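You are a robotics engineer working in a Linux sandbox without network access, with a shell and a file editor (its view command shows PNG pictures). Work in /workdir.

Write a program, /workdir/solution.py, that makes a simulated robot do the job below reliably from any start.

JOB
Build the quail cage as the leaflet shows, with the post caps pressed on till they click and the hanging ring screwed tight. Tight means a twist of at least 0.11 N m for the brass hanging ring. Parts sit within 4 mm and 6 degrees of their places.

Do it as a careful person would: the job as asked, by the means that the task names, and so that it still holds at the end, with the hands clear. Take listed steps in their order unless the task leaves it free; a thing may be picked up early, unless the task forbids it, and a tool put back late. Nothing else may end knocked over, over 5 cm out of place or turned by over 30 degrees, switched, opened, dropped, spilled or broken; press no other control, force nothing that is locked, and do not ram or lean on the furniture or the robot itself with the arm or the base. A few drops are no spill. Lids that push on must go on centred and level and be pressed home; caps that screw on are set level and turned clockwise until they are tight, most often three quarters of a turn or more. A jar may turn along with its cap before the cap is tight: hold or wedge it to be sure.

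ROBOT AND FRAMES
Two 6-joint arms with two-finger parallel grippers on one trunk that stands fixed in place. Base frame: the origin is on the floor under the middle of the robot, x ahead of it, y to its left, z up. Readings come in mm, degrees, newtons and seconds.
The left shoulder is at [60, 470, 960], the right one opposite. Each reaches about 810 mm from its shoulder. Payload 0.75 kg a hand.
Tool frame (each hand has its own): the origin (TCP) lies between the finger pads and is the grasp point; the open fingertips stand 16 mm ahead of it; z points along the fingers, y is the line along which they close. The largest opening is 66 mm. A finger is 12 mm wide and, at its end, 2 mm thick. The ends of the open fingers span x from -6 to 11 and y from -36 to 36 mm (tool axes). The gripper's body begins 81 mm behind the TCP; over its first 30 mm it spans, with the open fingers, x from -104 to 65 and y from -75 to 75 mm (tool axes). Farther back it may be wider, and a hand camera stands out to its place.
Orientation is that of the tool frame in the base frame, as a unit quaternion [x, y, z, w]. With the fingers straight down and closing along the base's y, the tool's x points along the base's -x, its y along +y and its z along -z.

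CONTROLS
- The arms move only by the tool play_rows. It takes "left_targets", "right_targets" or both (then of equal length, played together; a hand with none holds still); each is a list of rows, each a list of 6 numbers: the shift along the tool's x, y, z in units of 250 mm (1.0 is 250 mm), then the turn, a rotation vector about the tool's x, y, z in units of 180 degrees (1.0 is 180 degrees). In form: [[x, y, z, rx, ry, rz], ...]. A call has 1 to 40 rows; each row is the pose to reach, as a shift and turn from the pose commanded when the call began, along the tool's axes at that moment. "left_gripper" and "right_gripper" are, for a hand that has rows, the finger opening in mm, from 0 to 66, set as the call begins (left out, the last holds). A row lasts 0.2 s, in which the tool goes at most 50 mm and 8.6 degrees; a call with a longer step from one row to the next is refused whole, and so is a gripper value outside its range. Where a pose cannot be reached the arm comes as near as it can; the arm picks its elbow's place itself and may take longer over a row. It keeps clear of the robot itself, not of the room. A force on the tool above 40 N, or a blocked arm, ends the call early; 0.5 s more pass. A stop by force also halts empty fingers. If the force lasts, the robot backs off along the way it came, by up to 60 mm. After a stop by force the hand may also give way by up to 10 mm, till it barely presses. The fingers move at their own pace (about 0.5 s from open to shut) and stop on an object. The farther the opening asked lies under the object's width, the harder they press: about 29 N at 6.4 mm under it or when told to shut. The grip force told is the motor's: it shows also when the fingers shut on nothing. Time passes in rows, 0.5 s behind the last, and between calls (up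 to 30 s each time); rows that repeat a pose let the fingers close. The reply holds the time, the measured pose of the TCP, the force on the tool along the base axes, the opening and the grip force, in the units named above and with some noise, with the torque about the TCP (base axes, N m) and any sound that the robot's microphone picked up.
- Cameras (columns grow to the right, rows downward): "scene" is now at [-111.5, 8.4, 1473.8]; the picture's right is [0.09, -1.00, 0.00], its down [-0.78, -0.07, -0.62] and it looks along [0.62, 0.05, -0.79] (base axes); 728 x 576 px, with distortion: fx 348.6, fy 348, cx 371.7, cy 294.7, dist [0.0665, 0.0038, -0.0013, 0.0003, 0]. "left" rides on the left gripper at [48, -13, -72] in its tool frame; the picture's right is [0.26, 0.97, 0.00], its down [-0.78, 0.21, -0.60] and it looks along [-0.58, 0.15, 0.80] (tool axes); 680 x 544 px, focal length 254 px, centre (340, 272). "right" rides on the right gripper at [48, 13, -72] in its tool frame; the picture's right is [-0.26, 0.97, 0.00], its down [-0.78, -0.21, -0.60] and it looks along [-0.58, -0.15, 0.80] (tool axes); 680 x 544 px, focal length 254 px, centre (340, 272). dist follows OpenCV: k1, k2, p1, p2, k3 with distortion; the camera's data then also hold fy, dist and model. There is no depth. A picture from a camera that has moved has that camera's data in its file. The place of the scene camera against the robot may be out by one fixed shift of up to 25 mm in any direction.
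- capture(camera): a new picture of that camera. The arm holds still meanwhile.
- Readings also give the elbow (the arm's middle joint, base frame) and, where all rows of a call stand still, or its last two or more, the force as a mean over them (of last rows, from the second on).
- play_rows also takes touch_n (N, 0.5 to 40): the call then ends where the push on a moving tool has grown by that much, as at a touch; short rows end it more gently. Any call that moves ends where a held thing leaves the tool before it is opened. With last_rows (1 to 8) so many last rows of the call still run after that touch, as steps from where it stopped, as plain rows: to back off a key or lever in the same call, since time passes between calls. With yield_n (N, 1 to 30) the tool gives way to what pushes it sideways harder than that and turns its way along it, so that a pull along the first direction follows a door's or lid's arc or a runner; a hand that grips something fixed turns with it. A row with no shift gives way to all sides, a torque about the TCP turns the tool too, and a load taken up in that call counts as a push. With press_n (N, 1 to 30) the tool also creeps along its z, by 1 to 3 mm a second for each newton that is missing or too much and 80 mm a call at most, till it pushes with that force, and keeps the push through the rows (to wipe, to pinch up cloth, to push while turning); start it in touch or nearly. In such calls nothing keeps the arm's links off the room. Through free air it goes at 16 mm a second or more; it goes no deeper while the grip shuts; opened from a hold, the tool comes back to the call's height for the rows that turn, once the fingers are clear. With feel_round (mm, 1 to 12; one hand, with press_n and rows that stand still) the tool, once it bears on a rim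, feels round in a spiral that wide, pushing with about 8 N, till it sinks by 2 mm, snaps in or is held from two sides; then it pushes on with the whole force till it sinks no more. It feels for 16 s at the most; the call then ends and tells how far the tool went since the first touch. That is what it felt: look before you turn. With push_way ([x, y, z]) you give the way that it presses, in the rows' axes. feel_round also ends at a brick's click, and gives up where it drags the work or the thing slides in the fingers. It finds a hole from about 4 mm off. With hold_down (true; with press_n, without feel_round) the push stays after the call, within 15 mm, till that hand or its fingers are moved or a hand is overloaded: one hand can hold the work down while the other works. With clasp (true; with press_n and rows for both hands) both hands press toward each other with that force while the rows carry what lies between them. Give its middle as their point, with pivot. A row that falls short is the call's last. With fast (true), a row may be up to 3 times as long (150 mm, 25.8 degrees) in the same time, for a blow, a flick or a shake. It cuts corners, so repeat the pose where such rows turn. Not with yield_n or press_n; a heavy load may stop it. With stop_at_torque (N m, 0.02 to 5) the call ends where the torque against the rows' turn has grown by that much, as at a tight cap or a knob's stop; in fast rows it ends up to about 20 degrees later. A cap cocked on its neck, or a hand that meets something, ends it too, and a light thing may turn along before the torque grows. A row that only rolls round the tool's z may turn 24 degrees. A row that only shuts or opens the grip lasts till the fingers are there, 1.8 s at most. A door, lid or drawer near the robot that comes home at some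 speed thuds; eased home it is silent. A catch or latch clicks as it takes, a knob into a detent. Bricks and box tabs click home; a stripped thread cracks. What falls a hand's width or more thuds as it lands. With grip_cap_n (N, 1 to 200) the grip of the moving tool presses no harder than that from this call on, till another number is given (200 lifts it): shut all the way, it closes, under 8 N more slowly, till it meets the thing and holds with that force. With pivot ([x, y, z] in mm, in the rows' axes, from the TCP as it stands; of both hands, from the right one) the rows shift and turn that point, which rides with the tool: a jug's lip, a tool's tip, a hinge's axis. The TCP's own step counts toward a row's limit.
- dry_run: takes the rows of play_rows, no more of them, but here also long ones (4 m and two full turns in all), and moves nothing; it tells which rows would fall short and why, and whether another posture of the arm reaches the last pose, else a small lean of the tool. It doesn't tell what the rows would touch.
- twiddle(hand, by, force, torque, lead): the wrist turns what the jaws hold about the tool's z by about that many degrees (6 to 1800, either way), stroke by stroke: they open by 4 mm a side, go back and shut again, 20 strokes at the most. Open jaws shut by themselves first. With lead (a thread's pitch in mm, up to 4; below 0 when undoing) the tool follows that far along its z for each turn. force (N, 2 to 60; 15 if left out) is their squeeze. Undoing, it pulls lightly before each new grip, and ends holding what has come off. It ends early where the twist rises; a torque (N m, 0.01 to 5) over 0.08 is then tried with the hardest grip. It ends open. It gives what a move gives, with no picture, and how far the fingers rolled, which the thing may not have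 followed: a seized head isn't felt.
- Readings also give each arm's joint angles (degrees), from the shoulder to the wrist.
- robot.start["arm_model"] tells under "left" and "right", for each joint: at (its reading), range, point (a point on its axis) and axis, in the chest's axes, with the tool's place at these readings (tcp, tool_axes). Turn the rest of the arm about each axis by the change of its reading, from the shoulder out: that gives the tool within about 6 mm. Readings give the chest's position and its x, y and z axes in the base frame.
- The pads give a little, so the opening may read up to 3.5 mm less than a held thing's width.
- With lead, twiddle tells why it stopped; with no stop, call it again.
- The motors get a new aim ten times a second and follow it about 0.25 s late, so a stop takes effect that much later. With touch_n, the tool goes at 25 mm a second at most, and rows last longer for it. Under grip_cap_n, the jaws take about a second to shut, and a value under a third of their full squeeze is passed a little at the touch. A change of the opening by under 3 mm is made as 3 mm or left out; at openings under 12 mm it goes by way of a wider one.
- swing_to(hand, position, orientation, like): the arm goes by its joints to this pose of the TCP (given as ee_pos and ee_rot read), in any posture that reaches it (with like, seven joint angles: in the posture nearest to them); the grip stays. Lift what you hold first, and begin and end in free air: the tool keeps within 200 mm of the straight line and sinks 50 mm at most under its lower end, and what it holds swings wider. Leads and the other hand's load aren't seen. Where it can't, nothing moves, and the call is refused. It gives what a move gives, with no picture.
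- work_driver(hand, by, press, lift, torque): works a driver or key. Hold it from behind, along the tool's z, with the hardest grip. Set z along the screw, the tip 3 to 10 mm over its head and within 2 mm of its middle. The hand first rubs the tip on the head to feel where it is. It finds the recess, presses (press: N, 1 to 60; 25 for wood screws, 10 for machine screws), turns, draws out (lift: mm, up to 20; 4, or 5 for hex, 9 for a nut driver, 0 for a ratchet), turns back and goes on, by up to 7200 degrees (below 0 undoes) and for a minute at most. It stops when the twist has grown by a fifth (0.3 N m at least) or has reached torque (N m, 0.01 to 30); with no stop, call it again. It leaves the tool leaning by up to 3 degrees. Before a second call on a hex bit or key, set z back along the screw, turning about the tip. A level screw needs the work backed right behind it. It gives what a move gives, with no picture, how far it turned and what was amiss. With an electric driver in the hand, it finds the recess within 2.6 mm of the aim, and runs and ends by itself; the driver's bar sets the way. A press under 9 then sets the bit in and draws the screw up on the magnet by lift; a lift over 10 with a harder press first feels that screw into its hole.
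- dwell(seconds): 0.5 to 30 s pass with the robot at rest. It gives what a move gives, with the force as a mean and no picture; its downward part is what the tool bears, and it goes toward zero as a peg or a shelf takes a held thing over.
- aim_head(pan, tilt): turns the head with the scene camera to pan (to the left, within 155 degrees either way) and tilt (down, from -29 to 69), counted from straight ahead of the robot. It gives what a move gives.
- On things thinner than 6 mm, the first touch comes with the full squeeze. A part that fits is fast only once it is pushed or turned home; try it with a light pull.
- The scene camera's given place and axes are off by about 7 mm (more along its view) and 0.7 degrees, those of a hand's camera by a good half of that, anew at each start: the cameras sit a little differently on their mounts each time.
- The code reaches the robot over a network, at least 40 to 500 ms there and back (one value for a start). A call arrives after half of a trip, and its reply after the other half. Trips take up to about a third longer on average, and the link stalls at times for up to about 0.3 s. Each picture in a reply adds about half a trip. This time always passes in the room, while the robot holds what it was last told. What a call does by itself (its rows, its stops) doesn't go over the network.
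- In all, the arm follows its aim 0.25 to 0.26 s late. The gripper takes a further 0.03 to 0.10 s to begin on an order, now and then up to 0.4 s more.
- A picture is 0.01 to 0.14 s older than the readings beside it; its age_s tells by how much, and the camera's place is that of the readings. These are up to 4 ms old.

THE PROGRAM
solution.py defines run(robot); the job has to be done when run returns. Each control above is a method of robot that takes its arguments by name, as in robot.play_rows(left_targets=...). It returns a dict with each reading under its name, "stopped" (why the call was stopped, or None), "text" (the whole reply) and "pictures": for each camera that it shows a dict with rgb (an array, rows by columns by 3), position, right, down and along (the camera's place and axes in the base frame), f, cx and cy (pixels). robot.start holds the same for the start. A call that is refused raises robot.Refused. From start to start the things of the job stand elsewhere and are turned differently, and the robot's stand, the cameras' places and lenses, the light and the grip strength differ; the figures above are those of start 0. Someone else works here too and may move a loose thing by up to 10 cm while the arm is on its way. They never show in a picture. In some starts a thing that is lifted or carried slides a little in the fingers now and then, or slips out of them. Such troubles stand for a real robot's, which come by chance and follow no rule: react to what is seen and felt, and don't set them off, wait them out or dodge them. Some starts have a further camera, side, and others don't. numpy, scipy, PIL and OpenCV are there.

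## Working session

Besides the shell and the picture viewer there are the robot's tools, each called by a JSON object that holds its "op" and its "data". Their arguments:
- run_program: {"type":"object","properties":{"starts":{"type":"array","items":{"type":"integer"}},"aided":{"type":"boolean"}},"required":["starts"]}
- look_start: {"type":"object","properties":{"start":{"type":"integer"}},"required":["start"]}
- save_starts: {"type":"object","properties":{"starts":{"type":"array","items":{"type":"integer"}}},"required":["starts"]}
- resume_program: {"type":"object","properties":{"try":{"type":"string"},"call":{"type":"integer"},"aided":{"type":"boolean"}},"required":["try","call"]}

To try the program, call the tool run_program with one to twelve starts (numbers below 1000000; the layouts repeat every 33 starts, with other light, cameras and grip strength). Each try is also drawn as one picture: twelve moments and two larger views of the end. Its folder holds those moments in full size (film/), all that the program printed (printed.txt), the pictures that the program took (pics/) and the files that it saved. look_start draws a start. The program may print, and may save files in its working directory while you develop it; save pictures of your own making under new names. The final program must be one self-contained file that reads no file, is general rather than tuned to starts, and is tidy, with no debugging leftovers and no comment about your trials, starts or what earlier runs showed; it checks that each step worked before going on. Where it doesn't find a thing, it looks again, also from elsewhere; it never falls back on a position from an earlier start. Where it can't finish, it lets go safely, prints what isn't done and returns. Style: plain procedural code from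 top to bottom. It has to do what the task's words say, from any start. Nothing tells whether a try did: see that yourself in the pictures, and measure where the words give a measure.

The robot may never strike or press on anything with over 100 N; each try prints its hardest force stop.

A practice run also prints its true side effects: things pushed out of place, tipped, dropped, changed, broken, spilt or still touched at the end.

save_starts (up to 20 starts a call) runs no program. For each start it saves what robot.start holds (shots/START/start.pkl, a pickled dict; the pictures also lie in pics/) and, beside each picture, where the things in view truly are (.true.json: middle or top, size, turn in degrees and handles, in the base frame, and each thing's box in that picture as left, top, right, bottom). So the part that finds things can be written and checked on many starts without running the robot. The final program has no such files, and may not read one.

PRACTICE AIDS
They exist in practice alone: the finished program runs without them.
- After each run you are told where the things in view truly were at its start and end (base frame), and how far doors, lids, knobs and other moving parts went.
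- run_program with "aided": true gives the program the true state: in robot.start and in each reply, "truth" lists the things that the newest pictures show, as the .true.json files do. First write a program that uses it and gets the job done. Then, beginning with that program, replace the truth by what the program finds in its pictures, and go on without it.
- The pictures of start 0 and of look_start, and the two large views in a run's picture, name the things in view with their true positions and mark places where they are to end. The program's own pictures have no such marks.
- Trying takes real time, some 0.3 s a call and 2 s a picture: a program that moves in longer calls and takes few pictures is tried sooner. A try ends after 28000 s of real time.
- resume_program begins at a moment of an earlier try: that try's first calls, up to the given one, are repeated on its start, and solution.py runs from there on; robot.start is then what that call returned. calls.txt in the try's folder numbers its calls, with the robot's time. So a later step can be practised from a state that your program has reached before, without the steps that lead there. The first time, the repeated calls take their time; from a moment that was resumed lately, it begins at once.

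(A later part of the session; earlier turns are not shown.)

View /workdir/v/a.png

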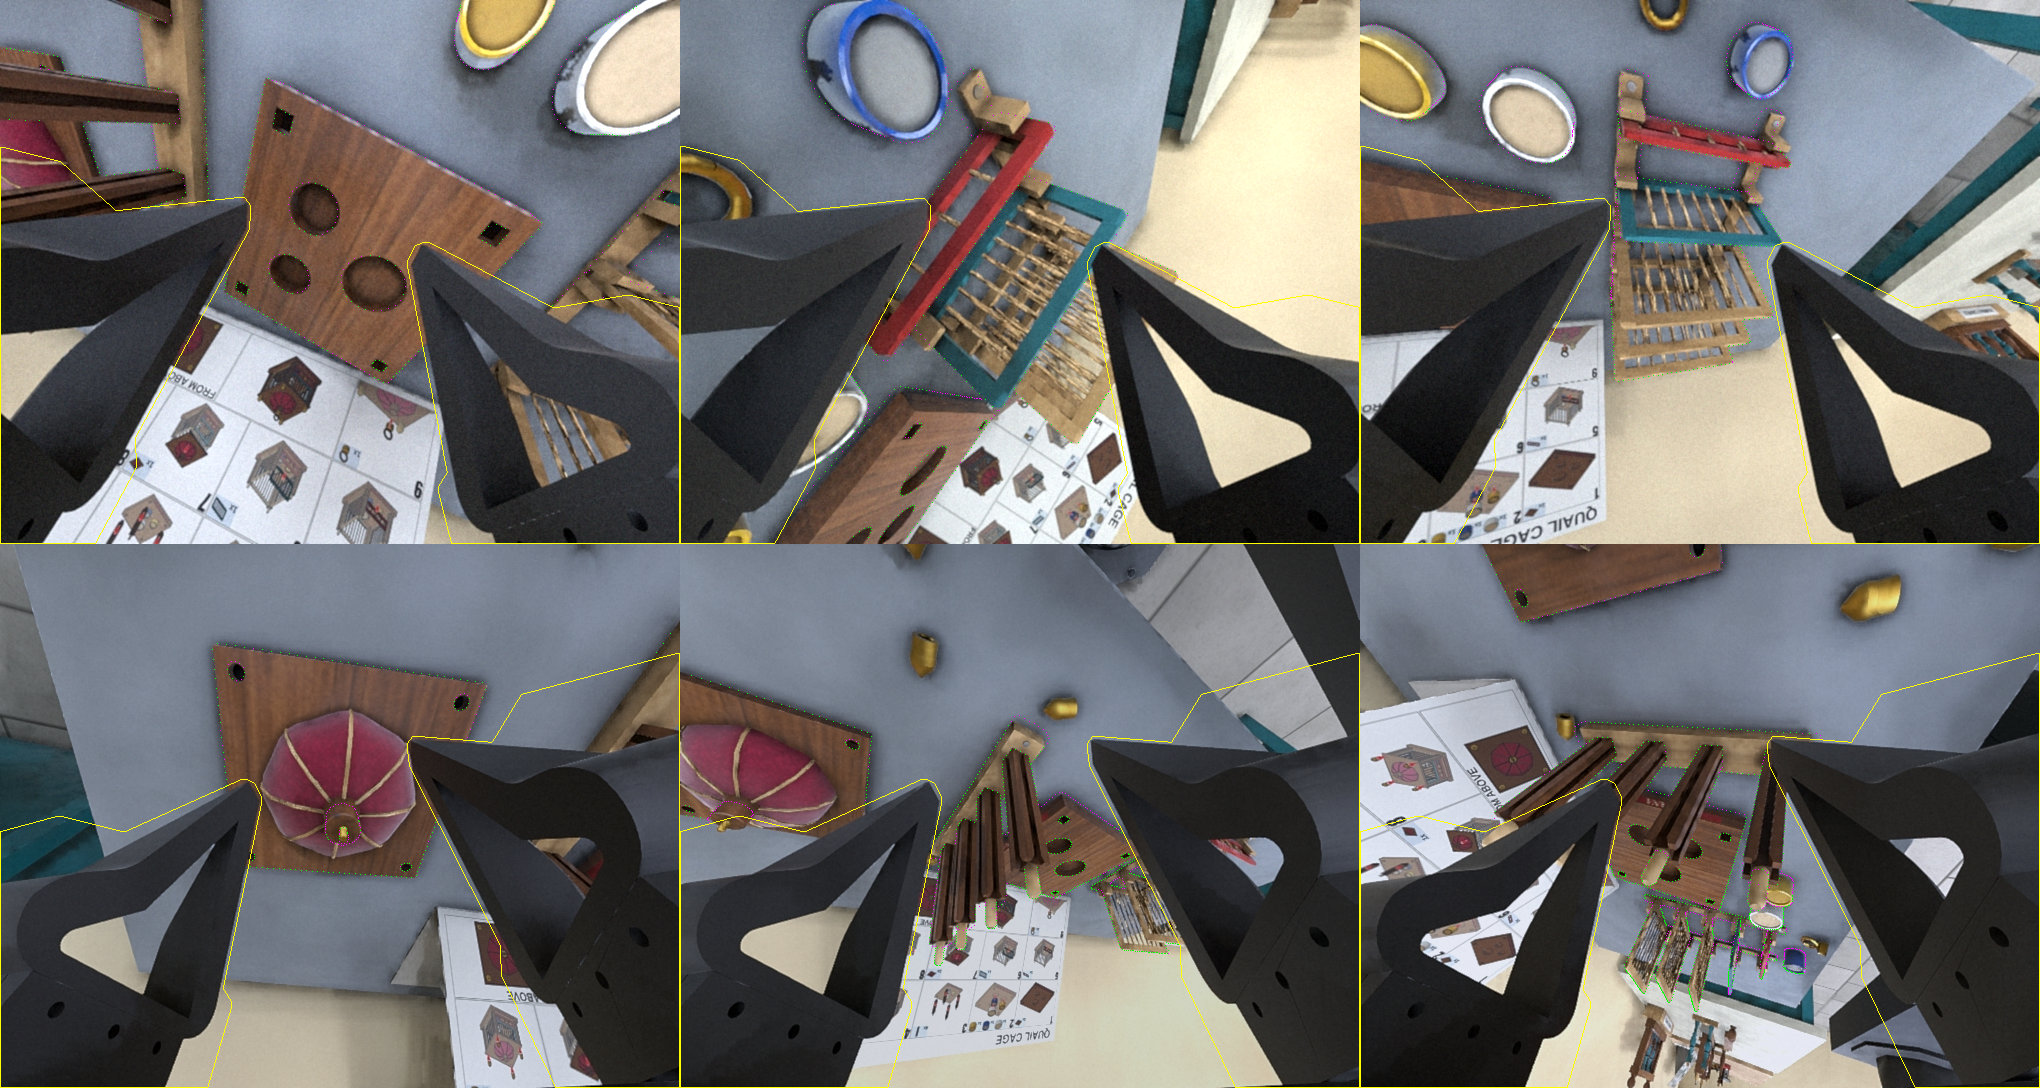

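```bash
cd /workdir; ls; ls src dev runs; wc -l src/*.py
```

```text
dev
mont.py
pics
runs
shots
show.py
solution.py
src
start0
v
dev:
base0.py
cal.pkl
dog.py
e1.py
e2.py
e3.py
e4.py
log2.pkl
m1.py
m2.py
m3.py
m4.py
m5.py
m6.py
m7.py
m8.py
m9.py
off.py
v0.py
views0.pkl

runs:
002_start1
004_start0
005_start0
006_start2
006_start25
006_start30
007_start2

src:
a_arm.py
b_parts.py
c_see.py
  144 src/a_arm.py
  116 src/b_parts.py
  397 src/c_see.py
  657 total
```

```bash
cd /workdir; cat src/a_arm.py src/b_parts.py
```

```text
"""Builds the quail cage of the leaflet with two soft arms.

One Kalman filter holds the errors of the arms and cameras and the pose of every part. It is fed with
the parts' edges as found in the pictures. Units: mm, degrees, newtons; a pose is a 4 x 4 matrix.
"""
from types import SimpleNamespace

import cv2
import numpy as np

cv2.setNumThreads(1)
inv = np.linalg.inv
norm = np.linalg.norm
W = SimpleNamespace()  # all that is known about the robot and the table; filled in by begin()

# ---------------------------------------------------------------- poses

UP = np.array([0.0, 0.0, 1.0])


def turn(vector):
    """Rotation matrix of a rotation vector in degrees."""
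    return cv2.Rodrigues(np.radians(np.array(vector, float)))[0]


def turn_of(R):
    """Rotation vector, in degrees, of a rotation matrix."""
    skew = np.array([R[2, 1] - R[1, 2], R[0, 2] - R[2, 0], R[1, 0] - R[0, 1]]) / 2
    size, cos = norm(skew), (np.trace(R) - 1) / 2
    if size < 1e-4 and cos < 0:
        return np.degrees(cv2.Rodrigues(np.array(R))[0].ravel())
    return skew * np.degrees(np.arctan2(size, cos)) / max(size, 1e-12)


def pose(place=(0, 0, 0), R=None):
    M = np.eye(4)
    M[:3, 3] = place
    if R is not None:
        M[:3, :3] = R
    return M


def flat(x, y, z, yaw=0.0):
    return pose([x, y, z], turn([0, 0, yaw]))


def yaw_of(M, axis=0):
    return np.degrees(np.arctan2(M[1, axis], M[0, axis]))


def wrap(angle, period=360.0):
    return (angle + period / 2) % period - period / 2


def carry(M, points):
    return np.asarray(points, float) @ M[:3, :3].T + M[:3, 3]


def lifted(M, height):
    return pose([0, 0, height]) @ M


def between(A, B, share):
    return pose(A[:3, 3] + share * (B - A)[:3, 3], turn(share * turn_of(B[:3, :3] @ A[:3, :3].T)) @ A[:3, :3])


def unit(v):
    return v / np.maximum(norm(v, axis=-1, keepdims=True), 1e-9)


def cross(a, b):
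    return a[..., [1, 2, 0]] * b[..., [2, 0, 1]] - a[..., [2, 0, 1]] * b[..., [1, 2, 0]]


def pointing(yaw, tilt, roll=0.0):
    """Tool axes: fingers down, swung up by tilt towards the direction yaw, then rolled."""
    return turn([0, 0, yaw]) @ turn([0, 180 - tilt, 0]) @ turn([0, 0, roll])


# ---------------------------------------------------------------- the arms

HANDS = ("left", "right")
OTHER = {"left": "right", "right": "left"}
SENSE = {"left": -1, "right": 1}  # the arms are mirror images
SHOULDER = {"left": np.array([60.0, 470.0, 960.0]), "right": np.array([60.0, -470.0, 960.0])}
UPPER_ARM, FOREARM, WRIST = np.array([60.0, 0.0, 300.0]), 300.0, 199.8
JOINT_LOW = np.array([-120, -70, 24, -165, 12, -171.0])  # clear of the stops and the singular postures
JOINT_HIGH = np.array([120, 66, 165, 165, 120, 171.0])


def links(hand, q):
    """Tool pose, and a point on each joint's axis with the axis itself."""
    s = SENSE[hand]
    R = turn([0, 0, s * q[0]])
    side = R[:, 1]
    elbow = SHOULDER[hand] + R @ turn([0, q[1], 0]) @ UPPER_ARM
    R = R @ turn([0, q[1] + q[2] - 90, 0])
    wrist, along = elbow + FOREARM * R[:, 0], R[:, 0]
    R = R @ turn([s * q[3], 0, 0])
    hinge = R[:, 1]
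    R = R @ turn([0, q[4] + 90, 0]) @ turn([0, 0, s * q[5]])
    points = np.array([SHOULDER[hand], SHOULDER[hand], elbow, wrist, wrist, wrist])
    return pose(wrist + WRIST * R[:, 2], R), points, np.array([s * UP, side, side, s * along, hinge, s * R[:, 2]])


def forward(hand, q):
    return links(hand, q)[0]


def backward(hand, M):
    """Joint angles for a tool pose, with the elbow up and the wrist bent forward; None beyond reach."""
    s, w = SENSE[hand], M[:3, 3] - WRIST * M[:3, 2] - SHOULDER[hand]
    d, upper = norm(w), norm(UPPER_ARM)
    if not 60 < d < upper + FOREARM - 0.1:
        return None
    azimuth, rise = np.degrees([np.arctan2(w[1], w[0]), np.arcsin(w[2] / d)])
    a = np.degrees(np.arccos((upper ** 2 + d * d - FOREARM ** 2) / (2 * upper * d)))
    b = np.degrees(np.arccos((FOREARM ** 2 + d * d - upper ** 2) / (2 * FOREARM * d)))
    lean = 90 - rise - a - np.degrees(np.arctan2(UPPER_ARM[0], UPPER_ARM[2]))
    R = (turn([0, 0, azimuth]) @ turn([0, b - rise, 0])).T @ M[:3, :3]
    roll, bend, spin = np.degrees([np.arctan2(R[1, 2], -R[2, 2]), np.arccos(np.clip(R[0, 2], -1, 1)),
                                   np.arctan2(R[0, 1], -R[0, 0])])
    return np.array([s * azimuth, lean, b - rise + 90 - lean, s * roll, bend, s * spin])


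def weight_on(hand, q):
    """Torque of the arm's own weight about each joint, in N m."""
    tool, points, axes = links(hand, q)
    middles = np.array([0.3 * points[1] + 0.7 * points[2], 0.4 * points[2] + 0.6 * points[3],
                        carry(tool, [-8, 0, -105])])
    pulls = np.array([[1, 1, 1], [1, 1, 1], [0, 1, 1], [0, 0, 1], [0, 0, 1], [0, 0, 1]]) * [7.8, 7.3, 7.1]
    return (cross(pulls @ middles - pulls.sum(1)[:, None] * points, -UP) * axes).sum(1) / 1000


def twists(points, axes):
    """Twists (speed at the origin, spin) of turns by one degree about the given axes, as columns."""
    return np.radians(np.hstack([cross(points, axes), axes])).T


def speeds(twist, point):
    """How a point moves under each column of twist."""
    return twist[:3] + cross(twist[3:].T, np.asarray(point, float)).T


# ---------------------------------------------------------------- shapes of the parts

TABLE = 733.0
COLOURS = dict(table=(120, 130, 145), walnut=(108, 72, 54), beech=(172, 140, 98), brass=(175, 135, 45),
               red=(150, 48, 50), teal=(40, 105, 118), crimson=(135, 45, 70), yellow=(185, 160, 55),
               blue=(55, 80, 170), white=(200, 205, 215), sand=(190, 175, 160), grit=(135, 138, 148),
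               hole=(40, 28, 22), paper=(175, 180, 190))
CORNER, POST_TOP, PEG_TOP, TENON = 85.0, 140.0, 162.0, 15.0
ROOF_PLATE, KNOB_TOP, STUD_TOP = 8.0, 74.0, 84.0
WELL_DEPTH = 12.0
WELLS = {"dish": (0.0, 32.0, 28.7), "blue": (36.0, -42.0, 21.7), "yellow": (-36.0, -42.0, 21.7)}
CUP_RADIUS = {"dish": 28.0, "blue": 21.0, "yellow": 21.0}
PANEL_HEIGHT = {"wall": 139.0, "gate": 46.0, "door": 92.0}
CAP_OUTLINE = [(10, 0), (10, 16), (11, 20), (9, 24.5), (1, 31)]  # radius, height
BARREL, EYE_MIDDLE, EYE, WIRE = (11.0, 20.0), 37.0, 16.0, 3.0
QUARTERS = [np.array([x, y, 0.0]) for x, y in ((1, 1), (-1, 1), (-1, -1), (1, -1))]


def edge_rows(points, along, out, one, two, colour, beyond=None):
    """Edge samples: place, direction, way out, the two faces' normals, colour inside, colour outside or 0."""
    columns = (points, along, out, one, two, COLOURS[colour], COLOURS[beyond] if beyond else (0, 0, 0))
    return np.hstack([np.broadcast_to(np.asarray(c, float), np.shape(points)) for c in columns])


def spaced(length, step):
    count = max(2, int(length / step))
    return ((np.arange(count) + 0.5) / count - 0.5) * (length - min(2.0, 0.2 * length))


def box_edges(middle, size, colour, step=6.0):
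    rows, axes = [], np.eye(3)
    for k in range(3):
        for a, b, _ in QUARTERS:
            one, two = a * axes[k - 1], b * axes[k - 2]
            points = middle + (one + two) * size / 2 + spaced(size[k], step)[:, None] * axes[k]
            rows.append(edge_rows(points, axes[k], one + two, one, two, colour))
    return np.vstack(rows)


def spokes(count, phase=0.0):
    a = (np.arange(count) + phase) * 2 * np.pi / count
    return np.stack([np.cos(a), np.sin(a), 0 * a], 1)


def circle_edges(middle, radius, colour, beyond, count=24):
    out = spokes(count)
    return edge_rows(middle + radius * out, cross(UP, out), out, UP, -UP, colour, beyond)


def lathe_edges(outline, colour, step=2.5):
    """Edges of a turned body whose outline is given as (radius, height) from the bottom up."""
    outline = np.array([(0, outline[0][1]), *outline, (0, outline[-1][1])], float)
    slopes = unit(np.diff(outline, axis=0))
    rows, out = [], spokes(48)
    for k in range(1, len(outline) - 1):
        rim = spokes(int(np.clip(3 * outline[k, 0], 6, 48)))
        one, two = (dz * rim - dr * UP for dr, dz in slopes[k - 1:k + 1])
        rows.append(edge_rows(outline[k, 0] * rim + outline[k, 1] * UP, cross(UP, rim), one + two, one, two, colour))
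    for k in range(1, len(outline) - 2):
        dr, dz = slopes[k]
        one, two = (dz * spokes(48, phase) - dr * UP for phase in (-0.5, 0.5))
        for t in spaced(norm(outline[k + 1] - outline[k]), step):
            r, z = (outline[k] + outline[k + 1]) / 2 + t * slopes[k]
            rows.append(edge_rows(r * out + z * UP, dr * out + dz * UP, one + two, one, two, colour))
    return np.vstack(rows)


def eye_edges():
    rows, across = [], np.array([0.0, 1.0, 0.0])
    for out in spokes(28)[:, [0, 2, 1]]:
        if out[2] > -0.8:
            normal, one, two = (spokes(16, phase)[:, :2] @ [out, across] for phase in (0, -0.5, 0.5))
            rows.append(edge_rows(EYE_MIDDLE * UP + EYE * out + WIRE * normal, cross(out, across), normal, one, two,
                                  "brass"))
    return np.vstack(rows)


def shape(boxes, lathes=(), edges=(), plain=()):
    """A shape from boxes (middle, size, colour), turned bodies (outline, colour), further edges, and boxes
    whose edges are not to be looked for. Its solids are rows of middle, half size, roundness and colour."""
    boxes, plain = ([(np.array(m, float), np.array(s, float), c) for m, s, c in some] for some in (boxes, plain))
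    solids = [[*m, *s / 2, 0, *COLOURS[c]] for m, s, c in boxes + plain]
    for outline, colour in lathes:
        radius, low, high = max(r for r, _ in outline), outline[0][1], outline[-1][1]
        solids.append([0, 0, (low + high) / 2, radius, radius, (high - low) / 2, 1, *COLOURS[colour]])
    rows = [box_edges(*b) for b in boxes] + [lathe_edges(*body) for body in lathes] + list(edges)
    return SimpleNamespace(solids=np.array(solids), edges=np.vstack(rows) if rows else np.zeros((0, 21)))


def make_shapes():
    shapes = {}
    marks = [circle_edges([x, y, 0], r, "hole", "walnut") for x, y, r in WELLS.values()]
    for corner in QUARTERS:
        for out in spokes(4):
            points = CORNER * corner + 7 * out + spaced(12, 3.5)[:, None] * cross(UP, out)
            marks.append(edge_rows(points, cross(UP, out), out, UP, -UP, "hole", "walnut"))
    shapes["floor"] = shape([((0, 0, -15), (210, 210, 30), "walnut")], edges=marks)
    for name, colour, filling in (("dish", "white", "sand"), ("blue", "blue", "grit"), ("yellow", "yellow", None)):
        r = CUP_RADIUS[name]
        shapes[name] = shape([], [([(r, 0), (r, 32)], colour)])
    shapes["post"] = shape([((0, 0, POST_TOP / 2), (22, 22, POST_TOP), "walnut")],
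                           [([(5, POST_TOP), (5, PEG_TOP - 3), (3, PEG_TOP)], "beech")],
                           plain=[((0, 0, -TENON / 2), (13, 13, TENON), "beech")])
    for name, colour in (("wall", "beech"), ("gate", "red"), ("door", "teal")):
        shapes[name] = shape([((0, 0, PANEL_HEIGHT[name] / 2), (156, 6, PANEL_HEIGHT[name]), colour)])
    holes = [circle_edges(CORNER * corner + ROOF_PLATE * UP, 6, "hole", "walnut", 12) for corner in QUARTERS]
    shapes["roof"] = shape([((0, 0, ROOF_PLATE / 2), (200, 200, ROOF_PLATE), "walnut")],
                           [([(12, 56), (12, KNOB_TOP)], "walnut"), ([(3, KNOB_TOP), (3, STUD_TOP)], "brass")], holes,
                           [((0, 0, 20), (116, 116, 24), "crimson"), ((0, 0, 42), (76, 76, 22), "crimson")])
    shapes["cap"] = shape([], [(CAP_OUTLINE, "brass")])
    shapes["ring"] = shape([], [([(BARREL[0], 0), BARREL], "brass")], [eye_edges()])
    shapes["post rack"] = shape([((0, 0, 10), (270, 40, 20), "beech")])
    shapes["panel rack"] = shape([((0, y, 3), (300, 20, 6), "beech") for y in (-66, 66)])
    return shapes
```

```bash
cd /workdir; cat src/c_see.py
```

```text
# ---------------------------------------------------------------- the filter

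JOINT_OFFSET = np.array([0.8, 0.8, 0.8, 2.2, 2.2, 2.0])  # standard deviations before anything is seen
JOINT_FLEX = np.array([0.0, 0.1, 0.2, 0.5, 0.5, 0.0])  # degrees for each N m
JOINT_PLAY = np.array([0.06, 0.09, 0.1, 0.2, 0.2, 0.2])  # what changes from one posture to the next


def new_block(spread):
    """Appends unknowns with these standard deviations to the filter and returns their slice."""
    block = slice(len(W.x), len(W.x) + len(spread))
    W.x = np.r_[W.x, np.zeros(len(spread))]
    W.P = np.pad(W.P, (0, len(spread)))
    W.P[block, block] = np.diag(np.square(spread))
    return block


def put(name, parent, local, spread, kind=None):
    """Notes that a body lies at this pose on its parent: a body, a hand or None, the room."""
    if name not in W.bodies:
        W.bodies[name] = SimpleNamespace(block=new_block(spread), kind=kind)
    body = W.bodies[name]
    body.parent, body.local = parent, local
    W.x[body.block] = W.P[body.block, :] = W.P[:, body.block] = 0
    loosen(name, spread)


def loosen(name, spread):
    block = W.bodies[name].block
    W.P[block, block] += np.diag(np.square(spread))


def joint_error(hand, q):
    arm = W.arm[hand]
    return W.x[arm.offset] + W.x[arm.flex] * weight_on(hand, q) + W.x[arm.play]


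def locate(name):
    """True pose of a body, hand or camera, and its twist for a unit change of each unknown."""
    J = np.zeros((6, len(W.x)))
    if name is None:
        return np.eye(4), J
    if name in HANDS:
        arm = W.arm[name]
        tool, points, axes = links(name, arm.q + joint_error(name, arm.q))
        J[:, arm.offset] = J[:, arm.play] = twists(points, axes)
        J[:, arm.flex] = J[:, arm.offset] * weight_on(name, arm.q)
        return tool, J
    body = W.bodies[name]
    parent, J = locate(body.parent)
    change = W.x[body.block]
    M = parent @ pose(body.local[:3, 3] + change[:3], turn(change[3:]) @ body.local[:3, :3])
    J[:, body.block] = np.hstack([np.vstack([parent[:3, :3], np.zeros((3, 3))]), twists(M[:3, 3], parent[:3, :3].T)])
    return M, J


def where(name):
    return locate(name)[0]


def note_joints(hand, q):
    """Takes in new joint angles; the farther the arm went, the less is known of its play."""
    arm = W.arm[hand]
    kept = np.exp(-np.abs(q - arm.q).sum() / 60)
    W.x[arm.play] *= kept
    W.P[arm.play, :] *= kept
    W.P[:, arm.play] *= kept
    W.P[arm.play, arm.play] += np.diag(JOINT_PLAY ** 2 * (1 - kept ** 2))
    arm.q = q


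# ---------------------------------------------------------------- pictures and rays

FINGER_HULLS = ([(-1, 0, 16), (6.4, 0, 16), (8.7, 2, 16), (-3, 2, 16), (-27, 7, -56), (-16, 32, -56),
                 (21, 32, -50), (30, 6, -50)],
                [(x, y, z) for y in (4, 38) for x, z in ((26, -36), (35, -42), (35, -54), (27, -75), (-27, -75),
                                                         (-27, -50))])
FINGER_EDGES = (((6.4, 0.03, 16), (-1, 0.03, 16), (0, -1, 1)), ((-1, 0.03, 16), (-17.6, 4.66, -30), (-1, -1, 0)),
                ((8.66, 2.04, 16), (13.9, 13.53, -10), (1, 1, 0)))  # from, to, way out; y counts from the pad


def camera_pose(data):
    u, _, vt = np.linalg.svd(np.array([data["right"], data["down"], data["along"]]).T)
    return pose(data["position"], u @ vt)


def project(pic, C, points):
    local = (points - C[:3, 3]) @ C[:3, :3]
    return local[..., :2] / np.maximum(local[..., 2:], 1.0) * pic.f + pic.centre


def back_project(pic, C, pixels, height):
    rays = np.c_[(np.reshape(pixels, (-1, 2)) - pic.centre) / pic.f, np.ones(np.size(pixels) // 2)] @ C[:3, :3].T
    return C[:3, 3] + rays * (height - C[2, 3]) / np.minimum(rays[:, 2:], -1e-3)


def lens_of(camera, data):
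    """A picture without its pixels."""
    return SimpleNamespace(camera=camera, eye=camera + " eye", f=data["f"], size=np.array(data["rgb"].shape[1::-1]),
                           centre=np.array([data["cx"], data["cy"]]) - 0.5, hidden=None, slopes={})


def finger_mask(pic):
    mask = np.zeros(pic.size[::-1], np.uint8)
    if pic.camera in HANDS:
        mount, half = inv(where(pic.camera)) @ where(pic.eye), W.arm[pic.camera].opening / 2
        for hull in FINGER_HULLS:
            for side in (-1, 1):
                u = project(pic, mount, (np.array(hull) + [0, half, 0]) * [1, side, 1])
                cv2.fillConvexPoly(mask, cv2.convexHull(np.clip(u, -4000, 4000).astype(np.int32)), 1)
    return cv2.dilate(mask, np.ones((7, 7), np.uint8)) > 0


def develop(camera, data):
    """Makes a picture free of distortion and colour cast, with the table as the reference colour."""
    pic = lens_of(camera, data)
    rgb = np.ascontiguousarray(data["rgb"])
    if "dist" in data:
        K = np.array([[pic.f, 0, pic.centre[0]], [0, data.get("fy", pic.f), pic.centre[1]], [0, 0, 1]])
        ideal = K.copy()
        ideal[1, 1] = pic.f
        maps = cv2.initUndistortRectifyMap(K, np.array(data["dist"]), None, ideal, tuple(pic.size), cv2.CV_32FC1)
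        rgb = cv2.remap(rgb, *maps, cv2.INTER_CUBIC, borderMode=cv2.BORDER_REPLICATE)
    pic.hidden = finger_mask(pic)
    grid = np.stack(np.meshgrid(*(np.arange(4, n, 10) for n in pic.size)), -1).reshape(-1, 2)
    C = where(pic.eye)
    spots = back_project(pic, C, grid, TABLE)
    on_table = (spots[:, 0] > 270) & (spots[:, 0] < 700) & (np.abs(spots[:, 1] - 50) < 520)
    on_table &= ~pic.hidden[grid[:, 1], grid[:, 0]]
    grid, spots = grid[on_table], spots[on_table]
    grid = grid[np.isinf(first_hits(C[:3, 3], spots, solids(), arm_balls_seen(camera))[0])]
    if len(grid) > 60:
        W.gain[camera] = COLOURS["table"] / np.maximum(np.median(rgb[grid[:, 1], grid[:, 0]], axis=0), 10)
    pic.rgb = rgb.astype(np.float32) * W.gain[camera].astype(np.float32)
    return pic


def solids(names=None):
    """The bodies' solids in the room: middles, axes, half sizes, roundness, colours and owners."""
    names = [n for n in (W.bodies if names is None else names) if W.bodies[n].kind]
    rows, axes, owners = [np.zeros((0, 10))], [np.zeros((0, 3, 3))], []
    for name in names:
        M, own = where(name), W.shapes[W.bodies[name].kind].solids
        rows.append(np.c_[carry(M, own[:, :3]), own[:, 3:]])
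        axes.append(np.broadcast_to(M[:3, :3], (len(own), 3, 3)))
        owners += [name] * len(own)
    rows = np.vstack(rows)
    return SimpleNamespace(middle=rows[:, :3], axes=np.vstack(axes), half=rows[:, 3:6], round=rows[:, 6] > 0,
                           colour=rows[:, 7:], owner=np.array(owners, str))


def first_hits(eye, points, world, balls, skip=None):
    """Distance along each ray from the eye through a point to the first solid, and that solid's colour.
    The arms' balls are black. The round solids of the body skip are passed through."""
    rays = unit(points - eye)
    reach, colour = np.full(len(rays), np.inf), np.tile(np.array(COLOURS["table"], float), (len(rays), 1))
    towards = world.middle - eye
    miss = (towards ** 2).sum(1) - np.maximum(rays @ towards.T, 0) ** 2
    ray, k = np.nonzero((miss < (world.half ** 2).sum(1)) & ~(world.round & (world.owner == skip)))
    start = -np.einsum("ki,kij->kj", towards[k], world.axes[k])
    way = np.einsum("ki,kij->kj", rays[ray], world.axes[k]) + 1e-9
    ends = np.stack([(-world.half[k] - start) / way, (world.half[k] - start) / way])
    enter, leave = ends.min(0), ends.max(0)
    a, b = (way[:, :2] ** 2).sum(1), (way * start)[:, :2].sum(1)
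    root = np.sqrt(np.maximum(b * b - a * ((start[:, :2] ** 2).sum(1) - world.half[k, 0] ** 2), 0))
    enter = np.maximum(enter.max(1), np.where(world.round[k], (-b - root) / a, 0))
    leave = np.minimum(leave.min(1), np.where(world.round[k], (-b + root) / a, np.inf))
    order = np.nonzero(enter < leave)[0]
    order = order[np.argsort(-enter[order])]
    reach[ray[order]], colour[ray[order]] = enter[order], world.colour[k[order]]
    if len(balls):
        towards = balls[:, :3] - eye
        along = rays @ towards.T
        nearest = np.where((along > 0) & ((towards ** 2).sum(1) - along ** 2 < balls[:, 3] ** 2), along, np.inf).min(1)
        colour[nearest < reach] = 0
        reach = np.minimum(reach, nearest)
    return reach, colour


def inside(pic, u, border=4):
    ok = (u > border).all(-1) & (u < pic.size - 1 - border).all(-1)
    if pic.hidden is not None:
        k = np.clip(u, 0, pic.size - 1).astype(int)
        ok &= ~pic.hidden[k[..., 1], k[..., 0]]
    return ok


def edge_view(pic, C, points, along, out):
    """Pixels of edge samples, their outward normals in the picture, and how they move with the points."""
    u = project(pic, C, points)
    local = (points - C[:3, 3]) @ C[:3, :3]
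    depth = np.maximum(local[:, 2], 1.0)[:, None, None]
    slope = pic.f / depth * (C[:3, :2].T - local[:, :2, None] / depth * C[:3, 2])
    normal = unit(np.einsum("nij,nj->ni", slope, along))[:, ::-1] * [1, -1]
    normal *= np.where(np.einsum("ni,nij,nj->n", normal, slope, out) < 0, -1, 1)[:, None]
    motion = np.concatenate([slope, cross(points[:, None], slope)], axis=2)
    return SimpleNamespace(u=u, normal=normal, motion=motion, row=np.einsum("ni,nij->nj", normal, motion))


def visible_edges(pic, C, name, M, world, balls):
    """Those edges of a body at the pose M that should show in the picture, with their colour contrast."""
    edges, eye = W.shapes[W.bodies[name].kind].edges, C[:3, 3]
    sight = carry(inv(M), eye) - edges[:, :3]
    edges = edges[(sight * edges[:, 9:12]).sum(1) * (sight * edges[:, 12:15]).sum(1) < 0]
    points = carry(M, edges[:, :3])
    keep = inside(pic, project(pic, C, points)) & ((points - eye) @ C[:3, 2] > 25)
    edges, points = edges[keep], points[keep]
    along, out = edges[:, 3:6] @ M[:3, :3].T, edges[:, 6:9] @ M[:3, :3].T
    distance, sight = norm(points - eye, axis=1), unit(points - eye)
    aside = unit(cross(along, sight))
    aside *= np.sign((aside * out).sum(1))[:, None]
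    painted = edges[:, 18:].any(1)
    nudge = np.where(painted, 0, 1.5 * distance / pic.f)[:, None] * aside
    reach, beyond = first_hits(eye, points + nudge, world, balls, name)
    beyond[painted] = edges[painted, 18:]
    step, shade = beyond - edges[:, 15:18], unit(beyond + edges[:, 15:18])
    weights = step - 0.7 * (step * shade).sum(1)[:, None] * shade
    contrast = (unit(weights) * step).sum(1)
    keep = (reach > distance - 1.5) & beyond.any(1) & (contrast > 12) & (norm(cross(along, sight), axis=1) > 0.15)
    keep &= ~painted | (-sight @ M[:3, 2] > 0.25)
    view = edge_view(pic, C, points[keep], along[keep], out[keep])
    view.weights, view.contrast = unit(weights[keep]), contrast[keep]
    return view


def finger_edges(pic):
    tool, half, rows = where(pic.camera), W.arm[pic.camera].opening / 2, []
    for start, end, out in np.array(FINGER_EDGES):
        for side in (-1, 1):
            points = start + np.linspace(0.2, 0.8, 10)[:, None] * (end - start) + [0, half, 0]
            rows.append(np.hstack([points, np.tile(np.r_[unit(end - start), out], (10, 1))]) * np.tile([1, side, 1], 3))
    rows = np.vstack(rows)
    view = edge_view(pic, where(pic.eye), carry(tool, rows[:, :3]), rows[:, 3:6] @ tool[:3, :3].T,
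                     rows[:, 6:] @ tool[:3, :3].T)
    view.weights, view.contrast = np.full((len(rows), 3), 3 ** -0.5), np.full(len(rows), 150.0)
    return view


# ---------------------------------------------------------------- fitting edges

def edge_scores(pic, view, u, blur):
    """How well (0 to 1) the picture shows the view's edges if they lie at the pixels u[guess, sample]."""
    if blur not in pic.slopes:
        soft = cv2.GaussianBlur(pic.rgb, (0, 0), blur) * (2.5 * np.hypot(blur, 1))
        pic.slopes[blur] = np.concatenate(np.gradient(soft, axis=(1, 0)), axis=2).reshape(-1, 6)
    k = np.clip(np.rint(u), 0, pic.size - 1).astype(np.int32)
    wanted = (view.normal[:, :, None] * (view.weights / view.contrast[:, None])[:, None]).reshape(-1, 6)
    strength = np.einsum("gnk,nk->gn", pic.slopes[blur][k[..., 1] * pic.size[0] + k[..., 0]], wanted.astype(np.float32))
    return np.clip(strength * 1.6, -0.2, 1)


def thinned(view, count):
    keep = np.unique(np.linspace(0, len(view.u) - 1, count).astype(int))
    return SimpleNamespace(**{key: value[keep] for key, value in vars(view).items()})


def search(pic, view, J):
    """Draws changes of the unknowns from their spread and narrows them down to the one that fits best."""
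    view = thinned(view, 90)
    values, vectors = np.linalg.eigh(J @ W.P @ J.T)
    keep = values > 1e-12
    root = vectors[:, keep] * np.sqrt(values[keep])
    motion = view.motion @ root
    sway = np.sqrt((motion ** 2).sum((1, 2)).mean())
    if sway < 1.2:
        return np.zeros(len(W.x))
    guesses = W.dice.normal(size=(int(np.clip(12 * sway ** 2, 150, 2500)), keep.sum())) * 1.3
    guesses[0] = 0
    jitter = np.linalg.cholesky(inv(np.einsum("nik,nil->kl", motion, motion) / len(motion) + 4 * np.eye(keep.sum())))
    for blur in [b for b in (4, 4, 2, 2, 1, 1) if b <= max(sway / 2, 1)]:
        u = view.u + (guesses @ motion.reshape(-1, keep.sum()).T).reshape(len(guesses), -1, 2)
        merit = edge_scores(pic, view, u, blur).mean(1) - 0.006 * (guesses ** 2).sum(1)
        best = guesses[np.argsort(-merit)[:12]]
        steps = 0.7 * blur * W.dice.normal(size=(360, keep.sum())) @ jitter.T
        guesses = np.vstack([best, np.repeat(best, 30, 0) + steps])
    return W.P @ J.T @ (vectors[:, keep] / np.sqrt(values[keep])) @ best[0]


def edge_offsets(pic, view, window):
    """For each sample, how far out along its normal the edge lies (pixels), and how clearly it shows."""
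    s = np.arange(-5, 5.01, 0.5)
    tangent = view.normal[:, ::-1] * [1, -1]
    grid = (view.u[:, None, None] + s[:, None, None] * view.normal[:, None, None]
            + np.array([-1, 0, 1])[:, None] * tangent[:, None, None]).astype(np.float32).reshape(len(view.u), -1, 2)
    colours = cv2.remap(pic.rgb, grid, None, cv2.INTER_CUBIC, borderMode=cv2.BORDER_REPLICATE)
    level = np.einsum("nsk,nk->ns", colours.reshape(len(view.u), len(s), 3, 3).mean(2), view.weights)
    rise, s = level[:, 4:] - level[:, :-4], s[3:-3]
    before, here, after = rise[:, :-2], rise[:, 1:-1], rise[:, 2:]
    peak = np.where((here >= before) & (here > after), np.minimum(here / view.contrast[:, None], 0.8), 0)
    at = np.arange(len(peak)), (peak * np.exp(-0.5 * (s / window) ** 2)).argmax(1)
    offset = s[at[1]] + 0.25 * (before - after)[at] / np.minimum((before - 2 * here + after)[at], -1e-6)
    clear = np.where((peak[at] > 0.12) & (here[at] > 4), np.minimum(peak[at] / 0.35, 1), 0)
    return np.where(clear > 0, offset, 0), clear


def information(view, weight):
    """Weighted normal equations of a twist. Neighbouring samples err alike, so many count little more than
    some, and the whole outline may be too wide or too narrow."""
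    weight = weight / 0.35 ** 2 / (1 + weight.sum() / 40)
    rows = view.row - weight @ view.row / (weight.sum() + 0.25 ** -2)
    return (rows * weight[:, None]).T


def fit(pic, name, least=0.45, world=None):
    """Fits a body (or the fingers, for a hand's name) to a picture. Returns the share of its edges that were
    found, or None if too little of it is in view. Below the share least, nothing is changed."""
    prior, balls, share = W.x.copy(), arm_balls_seen(pic.camera), None
    others = None if name in HANDS else solids([n for n in W.bodies if name not in family_line(n)])
    for window in (0, 2.5, 1.5, 1.0):
        (C, JC), (M, JM) = locate(pic.eye), locate(name)
        J = JM - JC
        view = finger_edges(pic) if name in HANDS else visible_edges(
            pic, C, name, M, joined(others, solids([n for n in W.bodies if name in family_line(n)])), balls)
        if len(view.u) < 12:
            W.x = prior
            return share and 0.0
        if not window:
            W.x = prior + search(pic, view, J)
            share = 1.0
            continue
        offset, clear = edge_offsets(pic, view, window)
        PJ, done, twist = W.P @ J.T, J @ (W.x - prior), np.zeros(6)
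        for _ in range(4):
            miss = offset - view.row @ twist
            gather = information(view, clear / (1 + (miss / (0.6 * window)) ** 2) ** 2)
            H = gather @ view.row
            damp = inv(np.eye(6) + H @ J @ PJ)
            pull = damp @ (gather @ offset + H @ done)
            twist = J @ PJ @ pull - done
        W.x = prior + PJ @ pull
        share = np.mean((clear > 0) & (np.abs(offset - view.row @ twist) < 1.0))
    if share < least or pull @ J @ PJ @ pull > 40:
        W.x = prior
        return min(share, least - 0.01)
    W.P -= PJ @ damp @ H @ PJ.T
    W.P = (W.P + W.P.T) / 2
    return share


def family_line(name):
    """The body and all that it rides on."""
    return [name] + (family_line(W.bodies[name].parent) if name in W.bodies else [])


def joined(one, two):
    return SimpleNamespace(**{key: np.concatenate([value, getattr(two, key)]) for key, value in vars(one).items()})


# ---------------------------------------------------------------- the arms as balls

HAND_BALLS = np.array([(x, y, -98, 19) for x in (-14, 16) for y in (-58, -29, 0, 29, 58)]
                      + [(48, 0, -97, 18), (-48, 0, -104, 24), (-80, 0, -108, 27), (-55, 0, -140, 30),
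                         (0, 0, -130, 33), (0, 0, -165, 33), (0, 0, -200, 38)], float)
FINGER_BALLS = np.array([(0.5, 1.4, 14.4, 1.6), (5, 1.4, 14.4, 1.6), (-1, 3, 9, 3), (6.5, 3, 9, 3), (-2, 5, 2, 4.5),
                         (7.5, 5, 2, 4.5), (-3, 8, -7, 6), (8.5, 8, -7, 6), (-5, 12, -19, 9), (10.5, 12, -19, 9),
                         (-7, 17, -35, 13), (13, 17, -35, 13), (-10, 21, -55, 17), (17, 21, -52, 17),
                         (-8, 22, -74, 18), (12, 22, -74, 18)], float)


def hand_balls(hand, opening):
    """Balls (middle, radius) that cover the hand, in the tool's frame."""
    finger = FINGER_BALLS + [0, opening / 2, 0, 0]
    return np.vstack([finger, finger * [1, -1, 1, 1], HAND_BALLS, [*W.bodies[hand + " eye"].local[:3, 3], 15]])


def arm_balls(hand, q, on_tool):
    tool, points, _ = links(hand, q + joint_error(hand, q))
    share = np.linspace(0, 1, 8)[:, None]
    tube = np.vstack([points[1] + share[4:] * (points[2] - points[1]), points[2] + share[1:] * (points[3] - points[2])])
    return np.vstack([np.c_[carry(tool, on_tool[:, :3]), on_tool[:, 3]], np.c_[tube, np.full(len(tube), 42.0)]])


def arm_balls_seen(camera):
    return np.vstack([arm_balls(h, W.arm[h].q, hand_balls(h, W.arm[h].opening)) for h in HANDS if h != camera])


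def joints_read(hand, reply):
    """The joint angles of a reply, sharpened by the finer reading of the tool's place."""
    q = np.delete(np.array(reply[hand + "_joint angles"], float), 2)
    tool, points, axes = links(hand, q)
    J = speeds(twists(points, axes), tool[:3, 3])
    return q + J.T @ np.linalg.solve(J @ J.T + 4 * np.eye(3), reply[hand + "_ee_pos"] - tool[:3, 3])


def begin(robot):
    start = robot.start
    W.robot, W.x, W.P, W.bodies, W.arm = robot, np.zeros(0), np.zeros((0, 0)), {}, {}
    W.shapes, W.dice = make_shapes(), np.random.default_rng(0)
    W.gain = {camera: np.ones(3) for camera in HANDS + ("scene",)}
    for hand in HANDS:
        q = joints_read(hand, start)
        mount = inv(forward(hand, q)) @ camera_pose(start["pictures"][hand])
        W.arm[hand] = SimpleNamespace(q=q, opening=start[hand + "_opening"], mounts=[mount], held=None,
                                      offset=new_block(JOINT_OFFSET), flex=new_block(JOINT_FLEX),
                                      play=new_block(JOINT_PLAY), lens=lens_of(hand, start["pictures"][hand]))
        put(hand + " eye", hand, mount, [4.5, 4.5, 5.5, 0.35, 0.35, 0.35])
```

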